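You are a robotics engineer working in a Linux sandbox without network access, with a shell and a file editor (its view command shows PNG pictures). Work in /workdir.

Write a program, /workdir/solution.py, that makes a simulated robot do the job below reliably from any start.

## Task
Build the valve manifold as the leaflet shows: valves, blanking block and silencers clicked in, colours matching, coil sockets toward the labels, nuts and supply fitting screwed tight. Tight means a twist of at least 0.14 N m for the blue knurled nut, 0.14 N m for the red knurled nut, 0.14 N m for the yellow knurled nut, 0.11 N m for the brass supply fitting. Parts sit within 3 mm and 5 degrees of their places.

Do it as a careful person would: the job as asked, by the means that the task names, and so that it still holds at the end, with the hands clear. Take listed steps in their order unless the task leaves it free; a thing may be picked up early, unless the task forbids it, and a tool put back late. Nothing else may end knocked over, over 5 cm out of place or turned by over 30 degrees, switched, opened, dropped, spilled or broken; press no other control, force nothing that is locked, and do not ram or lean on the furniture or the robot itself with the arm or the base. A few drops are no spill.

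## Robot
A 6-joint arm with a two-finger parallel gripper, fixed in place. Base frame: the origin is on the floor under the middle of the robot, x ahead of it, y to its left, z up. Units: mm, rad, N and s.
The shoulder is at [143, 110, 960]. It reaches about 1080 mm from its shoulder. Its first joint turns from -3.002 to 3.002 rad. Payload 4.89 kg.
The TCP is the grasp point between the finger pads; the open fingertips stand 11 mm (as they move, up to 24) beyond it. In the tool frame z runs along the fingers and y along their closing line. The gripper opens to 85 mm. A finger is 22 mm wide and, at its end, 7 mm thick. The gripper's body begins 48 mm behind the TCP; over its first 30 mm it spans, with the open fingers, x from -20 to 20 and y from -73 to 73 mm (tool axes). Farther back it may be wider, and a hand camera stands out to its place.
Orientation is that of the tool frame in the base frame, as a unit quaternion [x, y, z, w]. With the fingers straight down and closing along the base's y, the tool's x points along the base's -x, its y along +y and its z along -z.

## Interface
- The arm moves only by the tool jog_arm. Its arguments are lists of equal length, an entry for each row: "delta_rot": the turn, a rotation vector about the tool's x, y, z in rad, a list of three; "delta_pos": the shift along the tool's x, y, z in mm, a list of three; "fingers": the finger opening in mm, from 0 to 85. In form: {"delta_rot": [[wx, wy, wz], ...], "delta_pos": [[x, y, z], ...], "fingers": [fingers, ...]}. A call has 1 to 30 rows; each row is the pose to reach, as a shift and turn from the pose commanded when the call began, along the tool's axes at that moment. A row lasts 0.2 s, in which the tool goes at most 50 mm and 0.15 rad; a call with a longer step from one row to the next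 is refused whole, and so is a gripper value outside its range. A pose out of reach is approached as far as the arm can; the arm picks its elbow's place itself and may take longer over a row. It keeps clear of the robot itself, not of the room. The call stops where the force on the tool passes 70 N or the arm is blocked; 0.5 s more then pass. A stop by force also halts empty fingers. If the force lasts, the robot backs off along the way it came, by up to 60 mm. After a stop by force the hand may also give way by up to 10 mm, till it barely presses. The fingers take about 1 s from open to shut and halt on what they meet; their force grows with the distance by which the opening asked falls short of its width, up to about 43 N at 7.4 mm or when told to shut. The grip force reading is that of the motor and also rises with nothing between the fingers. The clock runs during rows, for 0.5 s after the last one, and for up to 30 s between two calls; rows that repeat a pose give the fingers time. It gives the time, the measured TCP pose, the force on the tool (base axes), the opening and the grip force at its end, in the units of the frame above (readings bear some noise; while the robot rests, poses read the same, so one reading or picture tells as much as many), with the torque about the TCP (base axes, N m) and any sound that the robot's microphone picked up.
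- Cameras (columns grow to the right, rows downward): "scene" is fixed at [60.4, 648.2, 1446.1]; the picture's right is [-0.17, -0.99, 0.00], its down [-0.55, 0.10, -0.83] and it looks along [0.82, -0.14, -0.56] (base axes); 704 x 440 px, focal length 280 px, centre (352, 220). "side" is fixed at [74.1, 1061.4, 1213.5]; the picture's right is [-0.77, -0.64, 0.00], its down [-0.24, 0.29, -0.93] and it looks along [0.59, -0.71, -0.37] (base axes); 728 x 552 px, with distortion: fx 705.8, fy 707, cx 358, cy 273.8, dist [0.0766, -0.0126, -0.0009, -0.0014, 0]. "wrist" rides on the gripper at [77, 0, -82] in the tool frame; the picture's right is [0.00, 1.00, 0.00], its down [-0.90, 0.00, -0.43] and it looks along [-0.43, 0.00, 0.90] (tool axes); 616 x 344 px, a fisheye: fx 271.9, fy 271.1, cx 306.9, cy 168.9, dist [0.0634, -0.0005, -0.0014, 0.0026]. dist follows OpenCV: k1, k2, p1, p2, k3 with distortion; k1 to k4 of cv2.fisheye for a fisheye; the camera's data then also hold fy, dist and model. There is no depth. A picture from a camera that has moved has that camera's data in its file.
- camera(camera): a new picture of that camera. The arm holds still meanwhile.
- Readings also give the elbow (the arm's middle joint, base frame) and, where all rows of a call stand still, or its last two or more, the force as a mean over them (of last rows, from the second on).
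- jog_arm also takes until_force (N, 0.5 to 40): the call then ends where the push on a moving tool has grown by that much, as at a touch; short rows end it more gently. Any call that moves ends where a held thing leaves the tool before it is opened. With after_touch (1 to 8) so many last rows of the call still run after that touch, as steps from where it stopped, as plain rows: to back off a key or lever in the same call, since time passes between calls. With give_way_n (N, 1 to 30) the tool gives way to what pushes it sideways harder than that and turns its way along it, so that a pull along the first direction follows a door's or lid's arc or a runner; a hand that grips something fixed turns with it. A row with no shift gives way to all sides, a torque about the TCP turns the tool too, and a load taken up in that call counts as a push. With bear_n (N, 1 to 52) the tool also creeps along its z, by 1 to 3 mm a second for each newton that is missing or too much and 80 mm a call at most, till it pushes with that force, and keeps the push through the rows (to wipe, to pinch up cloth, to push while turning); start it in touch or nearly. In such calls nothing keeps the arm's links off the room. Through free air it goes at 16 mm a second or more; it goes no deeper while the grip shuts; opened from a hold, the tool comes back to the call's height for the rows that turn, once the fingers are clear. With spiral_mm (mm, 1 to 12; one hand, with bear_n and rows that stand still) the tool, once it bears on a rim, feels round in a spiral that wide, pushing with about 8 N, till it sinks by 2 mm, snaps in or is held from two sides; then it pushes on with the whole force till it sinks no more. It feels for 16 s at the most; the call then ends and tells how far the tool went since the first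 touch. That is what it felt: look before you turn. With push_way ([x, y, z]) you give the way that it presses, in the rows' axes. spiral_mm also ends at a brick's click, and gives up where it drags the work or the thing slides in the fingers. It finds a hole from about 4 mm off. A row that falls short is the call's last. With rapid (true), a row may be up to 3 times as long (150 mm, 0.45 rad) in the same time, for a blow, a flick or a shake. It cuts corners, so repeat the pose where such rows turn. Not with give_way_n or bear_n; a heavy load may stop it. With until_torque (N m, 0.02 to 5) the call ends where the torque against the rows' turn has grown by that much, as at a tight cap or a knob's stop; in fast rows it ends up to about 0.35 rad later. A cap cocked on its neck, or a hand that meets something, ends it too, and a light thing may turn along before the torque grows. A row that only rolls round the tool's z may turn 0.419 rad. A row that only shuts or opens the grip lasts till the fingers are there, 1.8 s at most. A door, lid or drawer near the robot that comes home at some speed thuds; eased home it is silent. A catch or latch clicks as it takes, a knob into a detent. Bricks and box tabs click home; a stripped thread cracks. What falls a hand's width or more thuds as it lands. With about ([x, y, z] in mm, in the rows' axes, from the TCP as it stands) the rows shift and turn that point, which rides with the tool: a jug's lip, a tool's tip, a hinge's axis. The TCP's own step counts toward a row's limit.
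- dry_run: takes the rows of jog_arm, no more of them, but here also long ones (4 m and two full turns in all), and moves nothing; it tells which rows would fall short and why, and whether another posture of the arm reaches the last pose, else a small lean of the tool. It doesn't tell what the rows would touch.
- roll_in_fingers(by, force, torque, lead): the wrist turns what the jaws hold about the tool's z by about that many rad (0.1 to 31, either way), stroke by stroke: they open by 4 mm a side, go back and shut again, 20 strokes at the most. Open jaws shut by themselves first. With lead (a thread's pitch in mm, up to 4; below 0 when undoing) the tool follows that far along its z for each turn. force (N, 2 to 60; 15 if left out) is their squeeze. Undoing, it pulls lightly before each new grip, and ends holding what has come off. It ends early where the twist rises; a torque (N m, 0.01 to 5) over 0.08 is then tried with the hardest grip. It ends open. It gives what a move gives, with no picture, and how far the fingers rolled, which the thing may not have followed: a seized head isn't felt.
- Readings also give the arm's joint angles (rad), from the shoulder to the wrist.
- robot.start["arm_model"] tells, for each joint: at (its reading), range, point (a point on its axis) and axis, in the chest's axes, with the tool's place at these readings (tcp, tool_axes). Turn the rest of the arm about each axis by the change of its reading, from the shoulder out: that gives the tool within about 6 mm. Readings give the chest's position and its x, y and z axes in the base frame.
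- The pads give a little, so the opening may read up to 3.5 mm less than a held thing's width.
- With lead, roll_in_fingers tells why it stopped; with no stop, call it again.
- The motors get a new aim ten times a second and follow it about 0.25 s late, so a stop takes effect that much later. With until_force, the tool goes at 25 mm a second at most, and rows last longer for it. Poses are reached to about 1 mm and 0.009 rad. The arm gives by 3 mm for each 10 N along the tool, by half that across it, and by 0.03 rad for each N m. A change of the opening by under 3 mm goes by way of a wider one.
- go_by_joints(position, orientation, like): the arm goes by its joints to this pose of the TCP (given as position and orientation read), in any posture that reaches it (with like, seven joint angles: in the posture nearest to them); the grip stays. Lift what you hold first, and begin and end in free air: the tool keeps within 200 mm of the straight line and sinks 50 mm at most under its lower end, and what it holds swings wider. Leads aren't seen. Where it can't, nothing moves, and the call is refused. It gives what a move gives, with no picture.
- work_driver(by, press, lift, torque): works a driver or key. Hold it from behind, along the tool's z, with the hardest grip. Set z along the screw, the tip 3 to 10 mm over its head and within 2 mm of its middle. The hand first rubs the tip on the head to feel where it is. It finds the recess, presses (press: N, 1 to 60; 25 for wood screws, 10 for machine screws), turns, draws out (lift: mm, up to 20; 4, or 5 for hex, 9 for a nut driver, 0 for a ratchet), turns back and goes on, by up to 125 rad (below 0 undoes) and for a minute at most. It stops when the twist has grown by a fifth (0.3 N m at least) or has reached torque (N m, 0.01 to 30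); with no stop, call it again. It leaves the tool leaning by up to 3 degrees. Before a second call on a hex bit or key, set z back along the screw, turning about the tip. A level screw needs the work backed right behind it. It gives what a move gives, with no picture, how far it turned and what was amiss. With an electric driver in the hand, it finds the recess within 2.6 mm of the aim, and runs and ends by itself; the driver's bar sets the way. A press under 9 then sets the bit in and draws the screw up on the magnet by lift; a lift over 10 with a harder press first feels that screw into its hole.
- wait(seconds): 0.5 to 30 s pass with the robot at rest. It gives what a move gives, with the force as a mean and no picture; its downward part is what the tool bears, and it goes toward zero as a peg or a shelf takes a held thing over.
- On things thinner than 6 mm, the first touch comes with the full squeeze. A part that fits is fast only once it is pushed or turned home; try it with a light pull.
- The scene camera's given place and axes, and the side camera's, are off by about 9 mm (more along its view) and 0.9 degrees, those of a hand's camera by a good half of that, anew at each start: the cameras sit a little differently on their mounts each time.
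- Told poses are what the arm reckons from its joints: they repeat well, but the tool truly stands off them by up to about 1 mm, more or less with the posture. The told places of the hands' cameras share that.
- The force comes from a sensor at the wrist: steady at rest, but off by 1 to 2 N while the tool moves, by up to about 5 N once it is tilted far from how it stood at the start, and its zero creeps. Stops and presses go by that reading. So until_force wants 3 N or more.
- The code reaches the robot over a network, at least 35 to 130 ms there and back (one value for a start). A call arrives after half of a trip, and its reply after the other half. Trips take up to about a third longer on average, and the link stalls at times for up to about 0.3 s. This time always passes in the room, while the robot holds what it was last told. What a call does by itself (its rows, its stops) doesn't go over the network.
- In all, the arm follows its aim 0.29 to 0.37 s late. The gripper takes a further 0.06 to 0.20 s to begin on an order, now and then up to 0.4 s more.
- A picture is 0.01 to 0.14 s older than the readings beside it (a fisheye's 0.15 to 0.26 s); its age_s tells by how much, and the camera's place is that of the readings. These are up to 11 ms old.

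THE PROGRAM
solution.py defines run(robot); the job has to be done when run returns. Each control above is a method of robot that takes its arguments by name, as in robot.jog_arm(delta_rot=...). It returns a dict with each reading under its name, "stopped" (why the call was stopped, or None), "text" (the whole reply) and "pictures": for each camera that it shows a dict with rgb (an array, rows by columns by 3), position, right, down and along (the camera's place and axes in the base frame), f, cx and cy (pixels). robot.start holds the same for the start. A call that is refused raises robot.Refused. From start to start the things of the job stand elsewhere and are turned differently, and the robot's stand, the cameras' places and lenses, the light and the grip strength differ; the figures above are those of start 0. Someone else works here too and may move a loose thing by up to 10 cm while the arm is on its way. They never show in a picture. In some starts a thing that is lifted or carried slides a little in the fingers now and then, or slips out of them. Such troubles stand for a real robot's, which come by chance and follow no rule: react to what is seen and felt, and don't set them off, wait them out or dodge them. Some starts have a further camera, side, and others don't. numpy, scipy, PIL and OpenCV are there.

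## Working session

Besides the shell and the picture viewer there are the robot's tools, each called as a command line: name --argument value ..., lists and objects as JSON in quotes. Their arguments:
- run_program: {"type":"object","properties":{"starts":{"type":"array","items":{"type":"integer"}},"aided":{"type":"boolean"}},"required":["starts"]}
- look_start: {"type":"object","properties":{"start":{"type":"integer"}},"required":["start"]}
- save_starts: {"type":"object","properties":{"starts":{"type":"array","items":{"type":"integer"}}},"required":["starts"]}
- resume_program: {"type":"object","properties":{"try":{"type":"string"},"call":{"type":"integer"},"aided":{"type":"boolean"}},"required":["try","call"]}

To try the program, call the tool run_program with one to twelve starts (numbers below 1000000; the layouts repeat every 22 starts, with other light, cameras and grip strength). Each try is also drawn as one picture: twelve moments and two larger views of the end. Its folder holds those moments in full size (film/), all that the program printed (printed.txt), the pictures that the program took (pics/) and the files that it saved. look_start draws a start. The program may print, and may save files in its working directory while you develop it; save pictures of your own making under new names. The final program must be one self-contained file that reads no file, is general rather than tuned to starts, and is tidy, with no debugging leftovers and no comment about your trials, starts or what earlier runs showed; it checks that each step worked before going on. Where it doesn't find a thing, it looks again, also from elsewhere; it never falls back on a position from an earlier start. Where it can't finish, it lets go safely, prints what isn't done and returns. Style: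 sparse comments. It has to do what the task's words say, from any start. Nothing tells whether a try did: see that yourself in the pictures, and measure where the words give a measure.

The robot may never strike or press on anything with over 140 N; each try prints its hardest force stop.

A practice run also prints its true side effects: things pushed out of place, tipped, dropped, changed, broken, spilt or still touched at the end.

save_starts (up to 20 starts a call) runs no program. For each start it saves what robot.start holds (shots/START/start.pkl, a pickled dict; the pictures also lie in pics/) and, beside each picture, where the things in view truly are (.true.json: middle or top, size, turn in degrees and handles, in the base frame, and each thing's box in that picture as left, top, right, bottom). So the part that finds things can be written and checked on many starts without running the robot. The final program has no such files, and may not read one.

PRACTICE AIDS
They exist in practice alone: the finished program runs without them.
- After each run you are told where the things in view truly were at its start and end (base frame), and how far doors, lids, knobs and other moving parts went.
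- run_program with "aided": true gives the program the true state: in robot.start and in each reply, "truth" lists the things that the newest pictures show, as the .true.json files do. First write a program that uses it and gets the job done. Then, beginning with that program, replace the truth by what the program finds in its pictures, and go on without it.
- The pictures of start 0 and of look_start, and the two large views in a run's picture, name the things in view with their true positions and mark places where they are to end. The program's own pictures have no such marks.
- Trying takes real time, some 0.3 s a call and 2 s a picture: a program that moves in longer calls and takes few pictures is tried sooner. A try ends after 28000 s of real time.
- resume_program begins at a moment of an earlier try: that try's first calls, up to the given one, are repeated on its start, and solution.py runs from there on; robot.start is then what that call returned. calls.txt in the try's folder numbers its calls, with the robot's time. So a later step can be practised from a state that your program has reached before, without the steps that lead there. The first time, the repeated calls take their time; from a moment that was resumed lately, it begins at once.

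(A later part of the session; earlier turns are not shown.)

```bash
cd /workdir; cat src/c_view.py src/d_see.py
```

```text
# ---------------------------------------------------------------- pictures

class View:
    """A picture with its camera. mount corrects the told camera pose."""

    def __init__(self, picture, mount=np.zeros(6), hand=None, opening=85.0):
        self.rgb = np.asarray(picture['rgb'])
        self.size = np.array(self.rgb.shape[1::-1])
        self.focal = np.array([picture['f'], picture.get('fy', picture['f'])])
        self.centre = np.array([picture['cx'], picture['cy']])
        self.fisheye = picture.get('model') == 'fisheye'
        k = picture.get('dist', np.zeros(5))
        self.bulge = np.r_[k[3], k[2], k[1], k[0], 1] if self.fisheye else np.r_[k[1], k[0], 1]
        axes = np.array([picture['right'], picture['down'], picture['along']]).T
        self.told = frame(picture['position'], Rotation.from_matrix(axes).as_rotvec())
        self.hand, self.opening = hand, opening
        self.smooth = cv2.GaussianBlur(self.rgb.astype(np.float32), (0, 0), 0.7)
        self.colours = self._balanced()
        self.likeliest = None
        self.remount(mount)

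    def _balanced(self):
        """Log red / green, log blue / green and log brightness, against the bench's green mat."""
        r, g, b = np.log(self.smooth + 8).transpose(2, 0, 1)
        colours = np.dstack([r - g, b - g, (r + g + b) / 3])
        mat = (g - (r + b) / 2 > 0.08) & (abs(r - b) < 0.2)
        return colours - (np.median(colours[mat], 0) if mat.sum() > 2000 else np.float32([-0.15, -0.12, 4.7]))

    def remount(self, mount):
        self.pose = self.told @ frame(mount[:3], mount[3:])
        self.eye = self.pose[:3, 3]
        self._clear = None

    def project(self, points):
        q = (points - self.eye) @ self.pose[:3, :3]
        r = np.hypot(q[..., 0], q[..., 1]) + 1e-9
        t = np.arctan2(r, q[..., 2]) if self.fisheye else r / np.maximum(q[..., 2], 1e-3)
        return q[..., :2] * (t * np.polyval(self.bulge, t * t) / r)[..., None] * self.focal + self.centre

    def rays(self, pixels):
        m = (pixels - self.centre) / self.focal
        t = r = norm(m) + 1e-9
        for _ in range(6):
            t = r / np.polyval(self.bulge, t * t)
        t = t if self.fisheye else np.arctan(t)
        return np.concatenate([m * (np.sin(t) / r)[..., None], np.cos(t)[..., None]], -1) @ self.pose[:3, :3].T

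    def on_level(self, pixels, z):
        rays = self.rays(pixels)
        return self.eye + rays * ((z - self.eye[2]) / np.minimum(rays[..., 2], -1e-3))[..., None]

    @property
    def pixels(self):
        return np.dstack(np.meshgrid(np.arange(self.size[0]), np.arange(self.size[1]))).astype(float)

    @property
    def clear(self):
        """Where the picture is not taken up by the hand or by the lens's rim."""
        if self._clear is None:
            pixels = self.pixels
            self._clear = (norm(pixels - self.centre) < 1.17 * self.focal[0]) | (not self.fisheye)
            if self.hand is not None:
                to_tool = inverse(self.hand)
                lower = slice(self.size[1] // 2, None)
                rays = self.rays(pixels[lower]) @ to_tool[:3, :3].T
                self._clear[lower] &= hand_outline(self.opening).cast(carry(to_tool, self.eye), rays)[1] < 0
            self._clear[[0, 1, -2, -1]] = self._clear[:, [0, 1, -2, -1]] = False
        return self._clear

    def read(self, image, pixels):
        """The nearest values; outside the picture, those of its border."""
        at = np.clip(np.rint(pixels), 0, self.size - 1).astype(int)
        return image[at[..., 1], at[..., 0]]


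def edges(view, shape, T, reach, others=()):
    """Matches a model's edge points with the picture's edges, within reach pixels across them.

    Gives the points, their normals in the picture, the matched pixels and the edges' strength.
    """
    points, tangents = shape.outline(carry(inverse(T), view.eye))
    world = carry(T, points)
    pixels = view.project(world)
    along = view.project(carry(T, points + 0.2 * tangents)) - pixels
    seen = view.read(view.clear, pixels) & (norm(along) > 0.02)
    for other in others:
        back = inverse(other.pose)
        seen &= ~other.shape.hides(carry(back, world + unit(view.eye - world)), carry(back, view.eye))
    points, pixels, normals = points[seen], pixels[seen], unit(along[seen])[:, ::-1] * [-1, 1]
    if not len(points):
        return points, normals, pixels, np.zeros(0)
    steps = np.arange(-reach - 1, reach + 1.01, 0.5)
    at = (pixels[:, None] + steps[:, None] * normals[:, None]).astype(np.float32)
    profile = np.sqrt(cv2.remap(view.smooth, at[..., 0], at[..., 1], cv2.INTER_LINEAR,
                                borderMode=cv2.BORDER_REPLICATE))
    slope, steps = norm(profile[:, 2:] - profile[:, :-2]), steps[1:-1]
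    inner = slope[:, 1:-1]
    merit = np.where((inner >= slope[:, :-2]) & (inner > slope[:, 2:]), inner, 0)
    best = (merit * np.exp(-(steps[1:-1] / reach) ** 2)).argmax(1)
    row = np.arange(len(best))
    before, peak, after = (slope[row, best + k] for k in range(3))
    found = steps[best + 1] + np.clip(0.25 * (before - after) / (before - 2 * peak + after - 1e-9), -0.5, 0.5)
    return points, normals, pixels + found[:, None] * normals, merit[row, best]


def find_stripes(view):
    """Poses of the manifold from its row of blue, red and yellow stripes, the likeliest first."""
    hue, saturation, value = cv2.split(cv2.cvtColor(view.rgb, cv2.COLOR_RGB2HSV))
    vivid = (saturation > 75) & (value > 45) & view.clear
    patches = []
    for mask in ((hue > 98) & (hue < 120), (hue > 165) | (hue < 7), (hue > 15) & (hue < 34)):
        count, labels = cv2.connectedComponents((mask & vivid).astype(np.uint8))
        found = []
        for k in np.flatnonzero(np.bincount(labels.ravel())[1:] >= 8) + 1:
            points = view.on_level(np.argwhere(labels == k)[:, ::-1].astype(float), TABLE + DECK)[:, :2]
            (x, y), sides, _ = cv2.minAreaRect(points.astype(np.float32))
            if 35 < max(sides) < 100 and 8 < min(sides) < 50:
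                found.append((np.array([x, y]), abs(max(sides) - 62) + abs(min(sides) - 23)))
        patches.append(found)
    options = []
    for (blue, a), (red, b), (yellow, c) in itertools.product(*patches):
        flaw = abs(norm(yellow - blue) - 96) + 2 * norm((blue + yellow) / 2 - red)
        if flaw < 30:
            x = unit(yellow - blue)
            T = frame([*((blue + red + yellow) / 3 - STATION[RED] * x), TABLE], UP * np.arctan2(x[1], x[0]))
            options.append((flaw + (a + b + c) / 3, T))
    return sorted(options, key=lambda option: option[0])


def find_manifold(views):
    """The manifold's rough pose on which most views agree, or None."""
    options = sorted((option for view in views for option in find_stripes(view)), key=lambda option: option[0])
    poses = [T for _, T in options]
    return max(poses, key=lambda T: sum(norm(T[:3, 3] - other[:3, 3]) < 60 for other in poses), default=None)


def calibrate(views, T):
    """Fits the hand camera's mount and the manifold's pose to views from several sides."""
    spread = np.array([8, 8, 8, 0.015, 0.015, 0.015])

    def pose(x):
        return T @ frame([x[6], x[7], 0], UP * x[8])

    def solve(x, matches, scale):
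        def misfit(x):
            errors = [x[:6] / spread]
            for view, (points, normals, pixels) in matches:
                view.remount(x[:6])
                errors.append(((view.project(carry(pose(x), points)) - pixels) * normals).sum(1))
            return np.concatenate(errors)
        result = least_squares(misfit, x, loss='soft_l1' if scale > 2 else 'cauchy', f_scale=scale,
                               x_scale=np.r_[spread, 8, 8, 0.02])
        return result.x, misfit(result.x)[6:]

    marks = np.array([(STATION[paint], y, DECK) for paint in (BLUE, YELLOW) for y in (-30, 30)] * 2)
    matches = []
    for view in views:
        for _, seen in find_stripes(view)[:1]:
            if norm(seen[:3, 3] - T[:3, 3]) < 40:
                matches.append((view, (marks, np.repeat(np.eye(2), 4, 0), view.project(carry(seen, marks)))))
    if len(matches) < 2:
        raise Failed('the manifold was seen too seldom')
    x, errors = solve(np.zeros(9), matches, 3)
    for reach in (6, 4, 3, 2, 2):
        matches = []
        for view in views:
            view.remount(x[:6])
            points, normals, pixels, strength = edges(view, MANIFOLD_TOP, pose(x), reach)
            good = (strength > 0.4) & (norm(carry(pose(x), points) - view.eye) < 420)
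            matches.append((view, (points[good], normals[good], pixels[good])))
        x, errors = solve(x, matches, reach / 4)
    if len(errors) < 400 or np.median(abs(errors)) > 0.6:
        raise Failed('the manifold does not fit its pictures')
    return x[:6], pose(x)


# ---------------------------------------------------------------- finding things

# For each paint: its brightnesses, its two hues at these, and the spread of either hue.
PALETTE = {
    GREEN: ((-0.5, 0.2), (-0.01, 0.03), (0.0, 0.01), 0.025, 0.025),
    RED: ((-0.95, -0.4, 0.0, 0.25), (0.5, 0.93, 0.93, 0.55), (0.28, 0.16, 0.12, 0.1), 0.17, 0.05),
    YELLOW: ((-0.65, -0.1, 0.25, 0.65), (0.17, 0.31, 0.3, 0.15), (-0.22, -0.64, -0.62, -0.3), 0.05, 0.13),
    BLUE: ((-0.9, -0.3, 0.1, 0.35), (-0.2, -0.28, -0.26, -0.12), (0.39, 0.49, 0.49, 0.35), 0.1, 0.055),
    CYAN: ((-0.55, -0.05, 0.3), (-0.23, -0.27, -0.13), (0.26, 0.26, 0.24), 0.07, 0.04),
    BRONZE: ((-0.65, -0.25, 0.15), (0.27, 0.37, 0.38), (-0.06, -0.15, -0.21), 0.045, 0.055),
    BRASS: ((-0.75, -0.45, -0.2, 0.35), (0.03, 0.07, 0.16, 0.17), (0.0, -0.01, -0.04, -0.04), 0.05, 0.05),
    BLACK: ((-1.1, -0.5), (0.04, 0.1), (0.29, 0.17), 0.04, 0.055),
    GREY: ((-0.5, 0.2), (0.08, 0.12), (0.15, 0.11), 0.025, 0.03),
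    WHITE: ((-0.15, 0.25, 0.75), (0.1, 0.13, 0.15), (0.06, 0.07, 0.09), 0.03, 0.035),
    CREAM: ((0.0, 0.5), (0.16, 0.19), (-0.02, -0.02), 0.025, 0.025),
    METAL: ((-0.75, -0.1, 0.6), (0.08, 0.13, 0.14), (0.15, 0.11, 0.09), 0.04, 0.045),
    SLATE: ((-0.65, -0.1), (0.08, 0.13), (0.19, 0.13), 0.025, 0.03),
    PAPER: ((0.0, 0.8), (0.15, 0.15), (0.06, 0.08), 0.03, 0.035),
}
SURE = 3.0
FREE = np.eye(6)
FLAT = FREE[[0, 1, 5]]


def likelihood(colours, paint):
    levels, reds, blues, red_spread, blue_spread = PALETTE[paint]
    red, blue, level = np.moveaxis(colours, -1, 0)
    off = (((red - np.interp(level, levels, reds)) / red_spread) ** 2
           + ((blue - np.interp(level, levels, blues)) / blue_spread) ** 2
           + ((level - np.clip(level, levels[0], levels[-1])) / 0.08) ** 2)
    scale = red_spread * blue_spread * (levels[-1] - levels[0] + 0.2)
    return np.maximum(-3.5 * np.log1p(off / 4) - np.log(scale), 0)


class Thing:
    """Something on the bench.

    rests are the ways it can lie, its usual one first. hint is the way its z points, if that is known.
    """

    def __init__(self, name, shape, paints=(), rests=(np.eye(4),), pose=None):
        self.name, self.shape, self.paints, self.rests, self.pose = name, shape, paints, rests, pose
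        self.hint = np.zeros(3)

    @property
    def middle(self):
        return carry(self.pose, self.shape.middle)

    def distance(self, points):
        return self.shape.distance(carry(inverse(self.pose), points))

    def cast(self, origin, rays):
        back = inverse(self.pose)
        return self.shape.cast(carry(back, origin), rays @ back[:3, :3].T)


class Part(Thing):
    """A piece of the kit.

    seat is its place in the manifold's frame. It first meets its guide entry mm above that,
    and can be pushed on to thread mm above it. clicks tells whether it snaps in.
    spots and grabs are where it was put and how it was reached for; a retry prefers others.
    """

    def __init__(self, name, shape, paints, seat, entry, thread=0.0, clicks=False):
        rests = [np.eye(4), turned(x=90), turned(x=180)]
        if not shape.round:
            rests += [turned(x=-90), turned(y=90), turned(y=-90)]
        super().__init__(name, shape, paints, [posed(shape, rest, UP * height(shape, rest)) for rest in rests])
        self.seat, self.entry, self.thread, self.clicks = frame(seat), entry, thread, clicks
        self.topples = shape.round and not shape.disc
        self.carried = self.placed = self.done = False
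        self.spots, self.grabs = [], []


def posed(shape, turn, middle):
    return shifted(turn, middle - carry(turn, shape.middle))


def height(shape, turn):
    """How high the shape's middle is when it lies in this turn."""
    return ((shape.middle - shape.edge) @ turn[2, :3]).max()


def level(others, points):
    """The height of what lies under the points."""
    above = points * [1, 1, 0] + UP * 2000
    depths = [other.cast(above, -UP)[0] for other in others]
    return np.maximum(2000 - np.min(depths, 0), TABLE)


def evidence(view, pixels, paints, others, distance):
    """For a grid of pixels: how much likelier each paint is than what is known to be behind."""
    rays = view.rays(pixels)
    depth, backdrop = np.full(rays.shape[:2], np.inf), np.full(rays.shape[:2], MIXED)
    for other in others:
        to = other.middle - view.eye
        near = rays @ to > np.sqrt(max(to @ to - other.shape.radius ** 2, 0)) - 1e9 * (norm(to) < other.shape.radius)
        if near.any():
            t, paint = other.cast(view.eye, rays[near])
            backdrop[near] = np.where(t < depth[near], np.where(paint == PAPER, MIXED, paint), backdrop[near])
            depth[near] = np.minimum(t, depth[near])
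    colours = view.read(view.colours, pixels)
    if view.likeliest is None:
        view.likeliest = np.max([likelihood(view.colours, paint) for paint in PALETTE], 0)
    likeliest = view.read(view.likeliest, pixels)
    known = np.maximum(likeliest - SURE, 0)
    for paint in np.unique(backdrop):
        there = cv2.dilate((backdrop == paint).astype(np.uint8), np.ones((3, 3))) > 0
        likely = likeliest[there] if paint == MIXED else likelihood(colours[there], paint)
        if paint == SLATE:
            # Grey and black parts differ from this tray by their brightness alone.
            relief = colours[there, 2] - np.median(colours[backdrop == paint, 2])
            likely = likely - (relief / np.where(relief > 0, 0.17, 0.22)) ** 2
        known[there] = np.maximum(known[there], likely)
    seen = view.read(view.clear, pixels) & (depth > distance)
    # Brass mirrors what is around it, so no colour speaks much against it.
    votes = [np.clip(likelihood(colours, paint) - known, -0.4 if paint == BRASS else -SURE, SURE) for paint in paints]
    return np.array(votes) * seen, seen


def sights(views, point, count):
    """The nearest views that show a point."""
    showing = [view for view in views if view.read(view.clear, view.project(point))]
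    return sorted(showing, key=lambda view: norm(view.eye - point))[:count]


def scores(thing, views, others, middle, turns, offsets, cells):
    """How well a thing's colours fit the views, by turn and offset: scores and qualities (up to 1)."""
    shape = thing.shape
    turns = np.array(turns)
    total, area, weights = (np.zeros((len(turns), len(offsets))) for _ in range(3))
    for view in views:
        distance, centre = norm(middle - view.eye), view.project(middle)
        step = 2.4 * shape.radius * view.focal[0] / distance / cells
        shifts = np.rint((view.project(middle + offsets) - centre) / step).astype(int)
        pad = min(abs(shifts).max(), 2 * cells)
        shifts = np.clip(shifts, -pad, pad) + pad
        ticks = (np.arange(cells + 2 * pad) - pad - (cells - 1) / 2) * step
        pixels = centre + np.dstack(np.meshgrid(ticks, ticks))
        votes, seen = evidence(view, pixels, shape.paints, others, distance - 0.3 * shape.radius)
        stray = np.maximum(votes[[shape.paints.index(paint) for paint in thing.paints]].max(0), 0)
        rays = view.rays(pixels[pad:pad + cells, pad:pad + cells]).reshape(-1, 3)
        origins = (view.eye - middle) @ turns[:, :3, :3] + shape.middle
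        paints = shape.cast(origins[:, None], rays @ turns[:, :3, :3])[1].reshape(-1, cells, cells)
        inside = paints >= 0
        around = binary_dilation(inside, np.ones((1, 3, 3)), cells // 16) & ~inside

        def summed(masks, maps):
            windows = sliding_window_view(maps, (cells, cells), (-2, -1))[:, shifts[:, 1], shifts[:, 0]]
            return np.tensordot(np.float32(masks), np.float32(windows), ((0, 2, 3), (0, 2, 3)))

        weight = (100 / distance / cells) ** 2
        total += weight * summed([paints == paint for paint in shape.paints] + [around], np.r_[votes, [-stray / 2]])
        area += weight * summed([inside], seen[None])
        weights += weight * inside.sum((1, 2))[:, None]
    return total, total / (SURE * np.maximum(area, weights / 2) + 1e-9)


def match(thing, views, others, middle, turns, offsets, cells):
    """The best of these turns and offsets for a thing: its score, its quality and its pose."""
    total, quality = scores(thing, views, others, middle, turns, offsets, cells)
    i, k = np.unravel_index(total.argmax(), total.shape)
    return total[i, k], quality[i, k], posed(thing.shape, turns[i], middle + offsets[k])


def colour_match(thing, T, views, others):
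    return match(thing, views, others, carry(T, thing.shape.middle), [turn_of(T)], np.zeros((1, 3)), 48)[:2]


def lattice(reach, count, upward=0):
    ticks = np.linspace(-reach, reach, count)
    return np.array(list(itertools.product(ticks, ticks, ticks if upward else [0])))


def heat(paints, views, others, points):
    """How well the paints show at the points of a level grid."""
    votes, sightings = 0, 0
    for view in views:
        distance = norm(points - view.eye)
        found, seen = evidence(view, view.project(points), paints, others, distance - 25)
        votes = votes + np.maximum(found.max(0), -1) / distance ** 2
        sightings = sightings + seen / distance ** 2
    return votes / (sightings + 1e-5)


def candidates(thing, views, others, points, count):
    """The grid points over which the thing's paint shows best."""
    size = thing.shape.radius / norm(points[0, 1] - points[0, 0])
    heights = (8, 20, 32) if isinstance(thing, Part) else (thing.shape.high[2],)
    votes = np.max([cv2.GaussianBlur(heat(thing.paints, views, others, points + UP * z), (0, 0), size / 4)
                    for z in heights], 0)
    peaks = (votes > -0.5) & (votes == cv2.dilate(votes, np.ones((2 * int(size / 2 + 1) + 1,) * 2)))
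    return points[peaks][np.argsort(-votes[peaks])[:count]]


def find_leaflet(views, others, bench):
    """The leaflet's pose, from the line along which it stands on the bench."""
    xs, ys = np.meshgrid(np.arange(-570, 571, 6), np.arange(-250, 441, 6))
    points = carry(bench, np.dstack([xs, ys, 0 * xs]))
    votes = heat([PAPER], views, others, points)
    across = np.dstack(np.meshgrid(*[np.arange(-42, 43) * 6.0] * 2, [0]))
    options = []
    for yaw in range(-40, 41, 2):
        u, v, _ = np.moveaxis(across @ turned(z=yaw)[:3, :3], -1, 0)
        sheet = (abs(u) < 210) & (v > 0) & (v < 30)
        fits = cv2.filter2D(votes, -1, 2.0 * sheet - ((abs(u) < 240) & (abs(v) < 30)), borderType=cv2.BORDER_CONSTANT)
        options.append((fits.max() / sheet.sum(), yaw, points.reshape(-1, 3)[fits.argmax()]))
    score, yaw, foot = best_of(options)
    if score < 0.5:
        return None
    T = shifted(bench @ turned(z=yaw) @ turned(x=-LEAFLET_LEAN), foot - bench[:3, 3])
    return fit(LEAFLET, T, views, others, FLAT, (8, 5, 3))[0]


def search(thing, views, others, near, rest):
    """The score and the pose of a thing that lies near a point in the given way."""
    shape = thing.shape
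    spins = not shape.round or abs(rest[2, 2]) < 0.9
    turns = [turned(z=a) @ turn_of(rest) for a in (range(0, 360, 15) if spins else [0])]
    for reach, cells, swing in ((0.7, 20, 8), (0.3, 32, 4), (0.08, 48, 0)):
        near = near * [1, 1, 0] + UP * (level(others, near + lattice(4, 3)).min() + height(shape, rest))
        score, quality, T = match(thing, views, others, near, turns, lattice(reach * shape.radius, 9), cells)
        if quality < 0:
            break
        near = carry(T, shape.middle)
        swings = [a * swing + flip for a in (0, -1, 1, -2, 2) for flip in (0, 180)] if spins and swing else [0]
        turns = [turned(z=a) @ turn_of(T) for a in swings]
    return score, T


def fit(shape, T, views, others, moves, reaches):
    """Moves a pose onto the pictures' edges, by the given twists about the shape's middle.

    Gives the pose and the share of its outline that has an edge under it.
    """
    middle, start = carry(T, shape.middle), turn_of(T)
    give = np.r_[3, 3, 3, 0.1, 0.1, 0.1]

    def pose(x):
        twist = x @ moves * give
        return posed(shape, frame(turn=twist[3:]) @ start, middle + twist[:3])

    def misfit(x):
        T = pose(x)
        return np.concatenate([((view.project(carry(T, points)) - pixels) * normals).sum(1) * weight
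                               for view, points, normals, pixels, weight in matches] + [0.3 * x])

    x = np.zeros(len(moves))
    for reach in reaches:
        found = [(view, *edges(view, shape, pose(x), reach, others)) for view in views]
        matches = [(*match, np.minimum(strength / 0.8, 1)) for *match, strength in found]
        x = least_squares(misfit, x, loss='cauchy', f_scale=max(reach / 4, 0.5), max_nfev=8).x
    weights = np.concatenate([match[-1] for match in matches])
    errors = misfit(x)[:len(weights)] / (weights + 1e-6)
    return pose(x), (weights / (1 + errors ** 2 / 0.5)).sum() / max(len(weights), 10)


def judge(thing, T, views, others, moves=FLAT):
    """Fits a pose to the edges. Gives its rank among poses, its merit (up to 1) and the pose."""
    if moves is FLAT and thing.shape.round and abs(T[2, 2]) > 0.99:
        moves = FLAT[:2]
    T, share = fit(thing.shape, T, views, others, moves, (6, 4, 2) if thing.shape.radius > 60 else (4, 3, 2))
    score, quality = colour_match(thing, T, views, others)
    points = carry(T, thing.shape.edge)
    odds = (1.07 if T[2, 2] > 0.8 else 1) * (1 + 0.25 * T[:3, 2] @ thing.hint)
    if min(other.distance(points).min() for other in others) < -5:
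        odds *= 0.6 if points[:, 2].min() > TABLE - 8 else 0.2
    return max(score, 0) * share * odds, np.sqrt(max(quality, 0)) * share, T


def best_of(options):
    return max(options, key=lambda option: option[0], default=(0, 0, None))


def is_uneven(shape, T, others):
    return np.ptp([level(others, carry(T, shape.edge) + side) for side in lattice(4, 2)]) > 1


def is_balanced(shape, T, others):
    """Whether a shape stands on level ground and would stay as it is."""
    points = carry(T, shape.edge)
    low = points[:, 2].min()
    foot = cv2.convexHull(np.float32(points[points[:, 2] < low + 2, :2]))
    return (abs(low - level(others, T[:3, 3])) < 2
            and cv2.pointPolygonTest(foot, tuple(carry(T, shape.middle)[:2]), True) > -2)


def leaning(thing, T, views, others, swings=(16, 16, 8, 4)):
    """The best pose near T for a thing that may be tilted, or else flat on one of the levels."""
    shape = thing.shape
    for swing in swings:
        turns = [turned(*a) @ turn_of(T) for a in lattice(swing, 3, True)]
        T = match(thing, views, others, carry(T, shape.middle), turns, lattice(swing / 4 + 1, 5, True), 40)[2]
    rank, merit, T = judge(thing, T, views, others, FREE)
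    middle, options = carry(T, shape.middle), []
    if shape.round:
        T = T @ frame(turn=UP * np.arctan2(-T[2, 0], T[2, 1]))
    for rest in thing.rests:
        down = T[:3, :3] @ rest[2, :3]
        if angle(down, UP) < 9:
            turn = frame(turn=unit(np.cross(down, UP)) * np.radians(angle(down, UP))) @ turn_of(T)
            for z in np.unique(level(others, carry(T, shape.edge)).round()) + height(shape, turn):
                if abs(z - middle[2]) < 2.5:
                    options.append(judge(thing, posed(shape, turn, [*middle[:2], z]), views, others))
    possible = is_uneven(shape, T, others) or (not options and is_balanced(shape, T, others))
    return best_of(options + [(0.85 * rank * possible, merit, T)])


def tumbled(part, T, views, others):
    """The best pose for a part found at T, of that one and of any other way in which it could be turned."""
    shape, middle = part.shape, carry(T, part.shape.middle)
    turns = np.array([turned(z=137.5 * k) @ turned(y=np.degrees(np.arccos(z))) @ turned(z=spin)
                      for k, z in enumerate(np.linspace(-1, 1, 60)) for spin in range(0, 1 if shape.round else 360, 30)])
    offsets = lattice(0.3 * shape.radius, 7, True)
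    total = scores(part, views, others, middle, turns, offsets, 24)[0]
    total[np.array([[height(shape, turn)] for turn in turns]) > middle[2] + offsets[:, 2] - TABLE + 10] = -np.inf
    options = [judge(part, T, views, others)]
    for _ in range(4):
        i, k = np.unravel_index(total.argmax(), total.shape)
        options.append(leaning(part, posed(shape, turns[i], middle + offsets[k]), views, others))
        apart = angle(turns[:, :3, :3].swapaxes(1, 2), turns[i, :3, :3].T)
        total[apart[:, 2 * shape.round:].max(1) < 45] = -np.inf
    T = best_of(options)[2]
    lookalikes = [turned(x=180), turned(z=180)] + [turned(y=a) for a in (90, 180, 270)]
    for flip in lookalikes[:1 if shape.round else None]:
        flipped = posed(shape, turn_of(T) @ flip, carry(T, shape.middle))
        options.append(leaning(part, flipped, views, others, (8, 8, 4)))
    return best_of(options)


def find(thing, views, others, points):
    """The merit and the pose of a thing's likeliest place over a grid of points."""
    shape, best = thing.shape, (0, None)
    for near in candidates(thing, views, others, points, 4):
        near_views = sights(views, near, 5)
        if not near_views or best[0] > 0.45:
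            continue
        found = [search(thing, near_views, others, near, rest) for rest in thing.rests]
        top = max(score for score, _ in found)
        poses = [T for score, T in found if score > 0.7 * top > 0]
        poses += [T @ shape.upended for T in poses if shape.disc and abs(T[2, 2]) < 0.1]
        options = [judge(thing, T, near_views, others) for T in poses]
        if isinstance(thing, Part) and len(near_views) > 1 and any(is_uneven(shape, T, others) for *_, T in options):
            options += [leaning(thing, T, near_views, others) for _, merit, T in options if merit > 0.1]
        _, merit, T = best_of(options)
        if merit > best[0]:
            best = merit, T
    return best


def is_unmoved(part, view, others):
    """Whether a view shows a part where it is thought to be. A clear outline does, even under glare."""
    T, share = fit(part.shape, part.pose, [view], others, FLAT, (4, 3, 2))
    moved = norm(np.cross(carry(T, part.shape.middle) - part.middle, unit(view.eye - part.middle)))
    print('   hover %.2f %.2f %.1f' % (share, colour_match(part, T, [view], others)[1], moved))
    return moved < 2 and (share > 0.5 or share * np.sqrt(max(colour_match(part, T, [view], others)[1], 0)) > 0.1)


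def is_upended(part, views, others):
    """Whether a nut shows its collar on top. Its faint edges never fit as well as the plain top does."""
    upright, upended = (judge(part, T, views, others)[0] for T in (part.pose, part.pose @ part.shape.upended))
    print('   upended', round(upright / (upended + 1e-9), 2))
    return upright < 1.3 * upended


def on_guide(part, views, others, seat):
    """How far above its seat the pictures show a part on its guide, or None if it is not there."""
    views = sights(views, carry(seat, part.shape.middle), 4) or views[-1:]
    best, moves = (0, None), FREE[:3] if len(views) > 1 else FREE[2:3]
    for up in np.arange(0, part.entry + 1, 3):
        T, share = fit(part.shape, shifted(seat, up * UP), views, others, moves, (3, 2))
        off = T[:3, 3] - seat[:3, 3]
        if share > 0.33 and norm(off[:2]) < 2 and off[2] > -2.5:
            quality = colour_match(part, T, views, others)[1]
            rank = share * (1 + quality) * (1 if up else 1.2)
            if quality > (-0.1 if part.clicks else 0.15) and rank > best[0]:
                best = rank, off[2], share, quality
    print('   guide', part.name, len(views), np.array(best[1:] if best[0] else []))
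    return best[1]
```

```bash
cd /workdir; cat src/e_plan.py
```

```text
# ---------------------------------------------------------------- the kit and how to hold it

FINE_SPINS = np.array([turned(z=a) for a in range(0, 360, 5)])
SPINS = FINE_SPINS[::3]


def kit():
    """The parts in the leaflet's order."""
    colours = {'blue': BLUE, 'red': RED, 'yellow': YELLOW}
    parts = [Part('supply fitting', FITTING, [CYAN, BRASS], (*SUPPLY, DECK - 8), 8, thread=5)]
    parts += [Part(f'{name} valve', valve(paint), [paint], (STATION[paint], 0, DECK), 6, clicks=True)
              for name, paint in colours.items()]
    parts += [Part('blanking block', BLANK, [GREY, WHITE], (STATION[GREY], 0, DECK), 6, clicks=True)]
    parts += [Part(f'{name} silencer', SILENCER, [BRONZE], (*hole, DECK - 12), 12, clicks=True)
              for name, hole in zip(('rear', 'front'), EXHAUSTS)]
    parts += [Part(f'coil for the {name} valve', COIL, [BLACK], (STATION[paint], STEM_Y, DECK + 26), 38)
              for name, paint in colours.items()]
    parts += [Part(f'{name} nut', nut(paint), [paint], (STATION[paint], STEM_Y, DECK + 54), 10, thread=7)
              for name, paint in colours.items()]
    return parts


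@functools.lru_cache(maxsize=None)
def grasps(shape):
    """The ways to hold a shape, by its main body or a long stem: tool poses in its frame, widths, costs."""
    ways = (1, 2) if shape.disc else (1,) if shape.round else (0, 1, 2)
    holds = [(shape.bodies[0], k, 0) for k in ways] + [(body, 1, 4) for body in shape.bodies[1:] if body[2][2] > 12]
    poses, widths, costs = [], [], []
    for (is_round, centre, half, _), k, penalty in holds:
        axes = (turned(z=90), np.eye(4), turned(x=90))[k]
        middle, width = centre.copy(), 2 * half[k]
        if is_round == (k == 2):
            middle[k], width = (shape.high + shape.low)[k] / 2, (shape.high - shape.low)[k]
        patch = half * ([0, 0, 1] if is_round and k == 1 else 1 - np.eye(3)[k])
        contact = np.unique(lattice(1, 13, True) * patch, axis=0)
        fingers, tip = hand_balls(width + 1.5), fingertip(width)
        for pitch, aside, depth in itertools.product(range(0, 360, 15), (0, -6, 6, -10, 10, -14, 14, -20, 20),
                                                     (7, 5, 3.5, 2.1, 0, -2, -5, -8)):
            G = axes @ turned(y=pitch) @ frame([aside, 0, depth - tip])
            x, _, z = carry(inverse(G), contact).T
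            padded = (abs(x) < 10) & (z < tip - 2)
            span = np.hypot(np.ptp(x[padded]), np.ptp(z[padded])) if padded.mean() > 0.06 else 0
            if span < 3:
                continue
            hold = min(np.ptp(z[padded]), 14) + min(np.ptp(x[padded]), 14)
            cost = ((28 - hold) / 12 + 2 * (span < 5) + abs(aside) / (4 if is_round else 20) + width / 50
                    + abs(depth - 5) / 20 + penalty)
            spins = FINE_SPINS if penalty else SPINS
            spins = shifted(spins @ G if is_round and k == 1 else G @ SPINS[::12], middle)
            spins = spins[(shape.distance(carry(spins, fingers[:, :3])) - fingers[:, 3]).min(1) >= 0]
            poses += list(spins)
            widths += [width] * len(spins)
            costs += [cost] * len(spins)
    return np.array(poses), np.array(widths), np.array(costs)


def is_loose(thing):
    return isinstance(thing, Part) and not thing.placed


def tilt(poses):
    return angle(poses[..., :3, 2], -UP)


def lowest(poses, balls):
    return (poses[..., 2, :3] @ balls[:, :3].T - balls[:, 3]).min(-1) + poses[..., 2, 3]


def cheapest(costs, extra, limit=np.inf):
    """The index with the least sum of cost and extra(indices), which is slow and never negative."""
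    order = np.argsort(costs, kind='stable')
    best = None
    for start in range(0, len(order), 48):
        batch = order[start:start + 48]
        if costs[batch[0]] >= limit:
            break
        totals = costs[batch] + extra(batch)
        if totals.min() < limit:
            best, limit = batch[totals.argmin()], totals.min()
    return best


Plan = collections.namedtuple('Plan', 'grasp width opening target blockers')


class Scene:
    """What is known of the bench, and moves that keep clear of it."""

    def __init__(self, kinematics):
        self.kinematics = kinematics
        self.bench = None
        self.fixtures = []
        self.parts = kit()

    def things(self, but=None):
        return [thing for thing in self.fixtures + self.parts if thing.pose is not None and thing is not but]

    def ground(self, step, centre=None, reach=np.inf):
        """A grid on the part of the bench where things may lie."""
        x, y = (0, 0) if centre is None else carry(inverse(self.bench), centre)[:2]
        xs, ys = np.arange(-565, 566, step), np.arange(-260, 331, step)
        xs, ys = np.meshgrid(xs[abs(xs - np.clip(x, -500, 500)) < reach], ys[abs(ys - np.clip(y, -200, 270)) < reach])
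        return carry(self.bench, np.dstack([xs, ys, 0 * xs]))

    def gaps(self, poses, balls, things):
        """For each thing and tool pose, the room left between them; none if out of reach."""
        ease, _, links = self.kinematics.check(poses)
        centres = np.concatenate([carry(poses, balls[:, :3]), links], 1)
        radii = np.broadcast_to(np.r_[balls[:, 3], np.full(links.shape[1], 55)], centres.shape[:2])
        gaps = []
        for thing in things + [Thing('room', KEEP_OUT, pose=self.bench)]:
            shape, local = thing.shape, carry(inverse(thing.pose), centres)
            gap = norm(local - np.clip(local, shape.low, shape.high)) - radii
            near = gap < 15
            gap[near] = shape.distance(local[near]) - radii[near]
            gaps.append(gap.min(1))
        gaps[-1][ease < 0] = -99
        return np.array(gaps)

    def crowding(self, poses, openings, things, least=1.7):
        """For each thing and pose, the cost of the hand's coming in there. Loose parts could give way."""
        gaps = np.full((len(things) + 1, len(poses)), np.inf)
        for opening, back in openings:
            for value in np.unique(opening):
                some = np.broadcast_to(opening, len(poses)) == value
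                gaps[:, some] = np.minimum(gaps[:, some], self.gaps(poses[some] @ frame(-back * UP),
                                                                    hand_balls(value), things))
        barred = [20 if is_loose(thing) else np.inf for thing in things] + [np.inf]
        return np.where(gaps < least, np.array(barred)[:, None], 1.5 * np.maximum(1 - gaps / 8, 0) ** 2)

    def awkward(self, poses):
        ease, roll, _ = self.kinematics.check(poses)
        return np.where(ease > 0.02, tilt(poses) / 25 + abs(roll) / 5 + 4 * np.maximum(0.25 - ease, 0), np.inf)

    def pick(self, part, extra, then=None, limit=np.inf):
        """The best grasp of a part as it lies. extra and then(indices) add the costs of what follows."""
        poses, widths, costs = grasps(part.shape)
        tools, things = part.pose @ poses, self.things(part)
        costs = costs + extra + self.awkward(tools) + np.where(tilt(tools) < 62, 0, np.inf)
        for grab in part.grabs:
            alike = (tools[:, :3, :3] * grab[:3, :3]).sum((1, 2)) > 2.8
            costs += 2 * (alike & (norm(tools[:, :3, 3] - grab[:3, 3]) < 25))
        spare = np.repeat([14, 9, 6], len(poses))

        def crowding(batch):
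            i, opening = batch % len(poses), widths[batch % len(poses)] + spare[batch]
            cost = self.crowding(tools[i], [(widths[i], 0), (opening, 0), (opening, 15), (opening, 35)], things)
            return cost + (then(i) if then else 0)

        best = cheapest(np.tile(costs, 3) + (14 - spare) ** 2 / 30, lambda batch: crowding(batch).sum(0), limit)
        if best is None:
            return None, None
        blockers = [thing for thing, cost in zip(things, crowding(np.array([best]))) if cost[0] >= 20]
        i = best % len(poses)
        return i, Plan(poses[i], widths[i], widths[i] + spare[best], None, blockers)

    def plan_fitting(self, part):
        """A grasp with which a part can go straight to its seat, if there is one."""
        shape, things, seat = part.shape, self.things(part), self.bench @ part.seat
        if part.pose[2, 2] < 0.9999 and not (part.topples and abs(part.pose[2, 2]) < 0.01):
            return None
        poses, widths, _ = grasps(shape)
        square = (tilt(poses) < 1) & (norm(poses[:, :2, 3]) < (0.1 if shape.round else 99))
        slanted = part.topples & (abs(tilt(poses) - 38) < 24)
        body = carry(seat, shape.edge)
        covered = [20.0 * (is_loose(thing) and thing.distance(body).min() < 4)
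                   for thing in things] + [0]
        known = {}

        def seated(i):
            key = widths[i], *inverse(poses[i])[:3, 2 * shape.round:].round(2).ravel()
            if key not in known:
                tools = seat @ (SPINS if shape.round else SPINS[:1]) @ poses[i]
                costs = self.crowding(shifted(tools, UP * part.thread * slanted[i]),
                                      [(widths[i], 0), (widths[i] + 10, 0), (widths[i] + 10, 20)], things)
                costs[-1] += self.awkward(tools)
                best = costs.sum(0).argmin()
                known[key] = costs[:, best] + covered, tools[best]
            return known[key]

        usable = (square | slanted) & (widths > 14) & (widths < 30)
        i, plan = self.pick(part, np.where(usable, 0, np.inf), lambda batch: np.array([seated(i)[0] for i in batch]).T)
        return plan and plan._replace(target=seated(i)[1] @ inverse(plan.grasp))

    def plan_move(self, part):
        """A grasp and a free spot that leave the part standing, or else nearer to that."""
        poses, widths, _ = grasps(part.shape)
        lying = part.pose[2, :3]
        rests = [rest for rest in part.rests if rest[2, :3] @ lying > 0.7 or rest[2, 2] > lying[2]]
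        if part.topples and lying[2] < 0.9:
            rests = [rest for rest in part.rests[1:] if rest[2, 2] > -0.5 or lying[2] < -0.9]
        for limit in (19, np.inf):
            for rest in sorted(rests, key=lambda rest: (-round(rest[2, 2]), -rest[2, :3] @ lying)):
                tools = rest @ poses
                aloft = np.zeros(len(poses))
                for width in np.unique(widths):
                    aloft[widths == width] = np.maximum(2 - lowest(tools[widths == width], hand_balls(width)), 0)
                gentle = (aloft < (0.1 if part.topples else 6)) & (tilt(tools) < 58)
                i, plan = self.pick(part, tilt(tools) / 25 + np.where(gentle, aloft, np.inf), limit=limit)
                target = plan and self.spot(part, rest, plan.grasp, plan.width)
                if target is not None:
                    return plan._replace(target=target)
        raise Failed(f'no way to take hold of the {part.name}')

    def overhead(self, point, hand):
        """An upright tool pose at a point, turned from hand's heading only if the arm needs that."""
        heading = turned(z=np.degrees(np.arctan2(-hand[0, 1], hand[1, 1])))
        tools = shifted(heading @ SPINS @ HAND_DOWN, point)
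        return tools[np.argmin(self.awkward(tools) + 2 * (np.arange(len(tools)) > 0))]

    def spot(self, part, rest, grasp, width):
        """A pose on free, even ground to which the hand can bring a part, or None."""
        rest = shifted(rest, UP * max(2 - lowest(rest @ grasp, hand_balls(width)), 0))
        things, points = self.things(part), self.ground(10)
        levels = level(things, points)
        even = (cv2.dilate(levels, np.ones((3, 3))) + cv2.dilate(-levels, np.ones((3, 3))) < 0.5) & (levels < TABLE + 5)
        even[:3] = even[-1] = even[:, :6] = even[:, -6:] = False
        room = 10 * cv2.distanceTransform(even.astype(np.uint8), cv2.DIST_L2, 5) + 5 - part.shape.radius
        out = norm(points[..., :2] - self.kinematics.base[:2])
        costs = (np.maximum(55 - room, 0) / 10 + norm(points - part.middle) / 300
                 + norm(points - self.bench[:3, 3]) / 300 + np.maximum(out - 750, 0) / 30)
        for earlier in part.spots:
            costs += 4 * (norm(points - earlier) < 70)
        usable = (room > 12) & (np.indices(room.shape) % 2 == 0).all(0)
        points[..., 2] = levels
        turns = np.array([turned(z=a) @ rest for a in range(0, 360, 30)])
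        targets = np.concatenate([shifted(turns, point) for point in points[usable]] or [np.zeros((0, 4, 4))])
        tools = targets @ grasp
        openings = [(width, 0), (width + 14, 0), (width + 14, 30)]
        # For the next grasp a lying part should point to the robot, a standing one face as in its seat.
        outward = unit((targets[:, :3, 3] - self.kinematics.base) * [1, 1, 0])
        along = unit(-targets[:, :3, 2] * [1, 1, 0] - UP)
        ease = self.kinematics.posture(targets[:, :3, 3] - 60 * along, along)[0]
        averted = (2 + 2 * (targets[:, :3, 2] * outward).sum(1) + 25 * np.maximum(0.2 - ease, 0)
                   + 2 * np.maximum(-targets[:, :3, 0] @ self.bench[:3, 0], 0) * rest[2, 2] ** 2)
        best = cheapest(np.repeat(costs[usable], len(turns)) + self.awkward(tools) + averted,
                        lambda batch: 3 * self.crowding(tools[batch], openings, things).sum(0), 50)
        return None if best is None else targets[best]

    def raised(self, T, z):
        """The pose brought up to a height, and drawn in as far as the arm needs."""
        T = shifted(T, UP * max(z - T[2, 3], 0))
        inward = unit((self.kinematics.base - T[:3, 3]) * [1, 1, 0])
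        options = shifted(np.tile(T, (30, 1, 1)), np.outer(np.arange(30) * 8, inward))
        return options[np.argmax(self.kinematics.check(options)[0] > 0.015)]

    def passable(self, A, B, balls, things):
        """Whether a straight move keeps clear of things, or at least comes no nearer to them."""
        gaps = self.gaps(np.array([A] + line(A, B, 10)), balls, things)
        return (gaps > np.minimum(gaps[:, :1] - 1, 8)).all()

    def way_out(self, A, balls, held):
        """The nearest pose from which the hand can rise: back along the fingers, or aside."""
        things = self.things(held)
        ways = np.vstack([-A[:3, 2], unit(lattice(1, 3) + UP / 2)])
        for T in [A] + [shifted(A, way * far) for way in ways for far in (15, 30, 50)]:
            if self.passable(A, T, balls, things) and self.passable(T, self.raised(T, TABLE + 150), balls, things):
                return T
        return A

    def route(self, A, B, balls, new_balls, held):
        """The corners of a clear way between two poses: up, across (maybe by the front) and down.

        A held part is kept low, so that it would not fall far.
        """
        things, both = self.things(held), np.vstack([balls, new_balls])
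        floor = TABLE + (30 if held else 80) + max(T[2, 3] - lowest(T, both) for T in (A, B))
        floor = max(floor, min(A[2, 3], B[2, 3]))
        front = shifted(self.bench @ turned(z=90) @ HAND_DOWN, self.bench[:3, 1] * -130)
        rises = itertools.combinations_with_replacement((0, 20, 45, 80, 130, 200, 280), 2)
        ways = [(first, last, detour) for first, last in rises for detour in (0, 200) if held or first == last]
        for first, last, detour in sorted(ways, key=sum):
            corners = [self.raised(T, floor + first) for T in ([A, front] if detour else [A])]
            corners.append(self.raised(B, floor + last))
            across = np.concatenate([self.kinematics.arc(a, b, 15) for a, b in zip(corners, corners[1:])])
            if (self.gaps(across, both, things).min() > 10 and self.passable(A, corners[0], balls, things)
                    and self.passable(B, corners[-1], new_balls, things)):
                return corners
        raise Failed('no clear way for the hand')

    def viewpoint(self, point, earlier, but):
        """A hand pose that shows a point from near by, and from another side than the earlier views."""
        sides = np.array(list(itertools.product(range(0, 360, 20), (15, 30, 45), (170, 200, 240, 300, 370))))
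        poses = np.array([turned(z=heading) @ HAND_DOWN for heading in sides[:, 0]])
        slant = np.radians(sides[:, 1])
        rays = -poses[:, :3, 0] * np.sin(slant)[:, None] - UP * np.cos(slant)[:, None]
        eyes = point - rays * sides[:, 2:]
        poses = shifted(poses, eyes - poses[:, :3, :3] @ CAMERA_AT)
        costs = sides[:, 2] / 100 + abs(sides[:, 1] - 30) / 40 + self.awkward(poses)
        costs += np.where(lowest(poses, hand_balls(85)) > TABLE + 76, 0, np.inf)
        for view in earlier:
            costs += np.maximum(42 - angle(rays, point - view.eye), 0) / 10
        around = point + lattice(7, 2, True)
        for thing in self.things(but):
            back = inverse(thing.pose)
            costs += 3 * thing.shape.hides(carry(back, around) + 0 * eyes[:, None], carry(back, eyes)[:, None]).mean(1)
        best = cheapest(costs, lambda batch: np.where(
            self.gaps(poses[batch], hand_balls(85), self.things()).min(0) > 14, 0, np.inf))
        if best is None:
            raise Failed('no place to look from')
        return poses[best]
```

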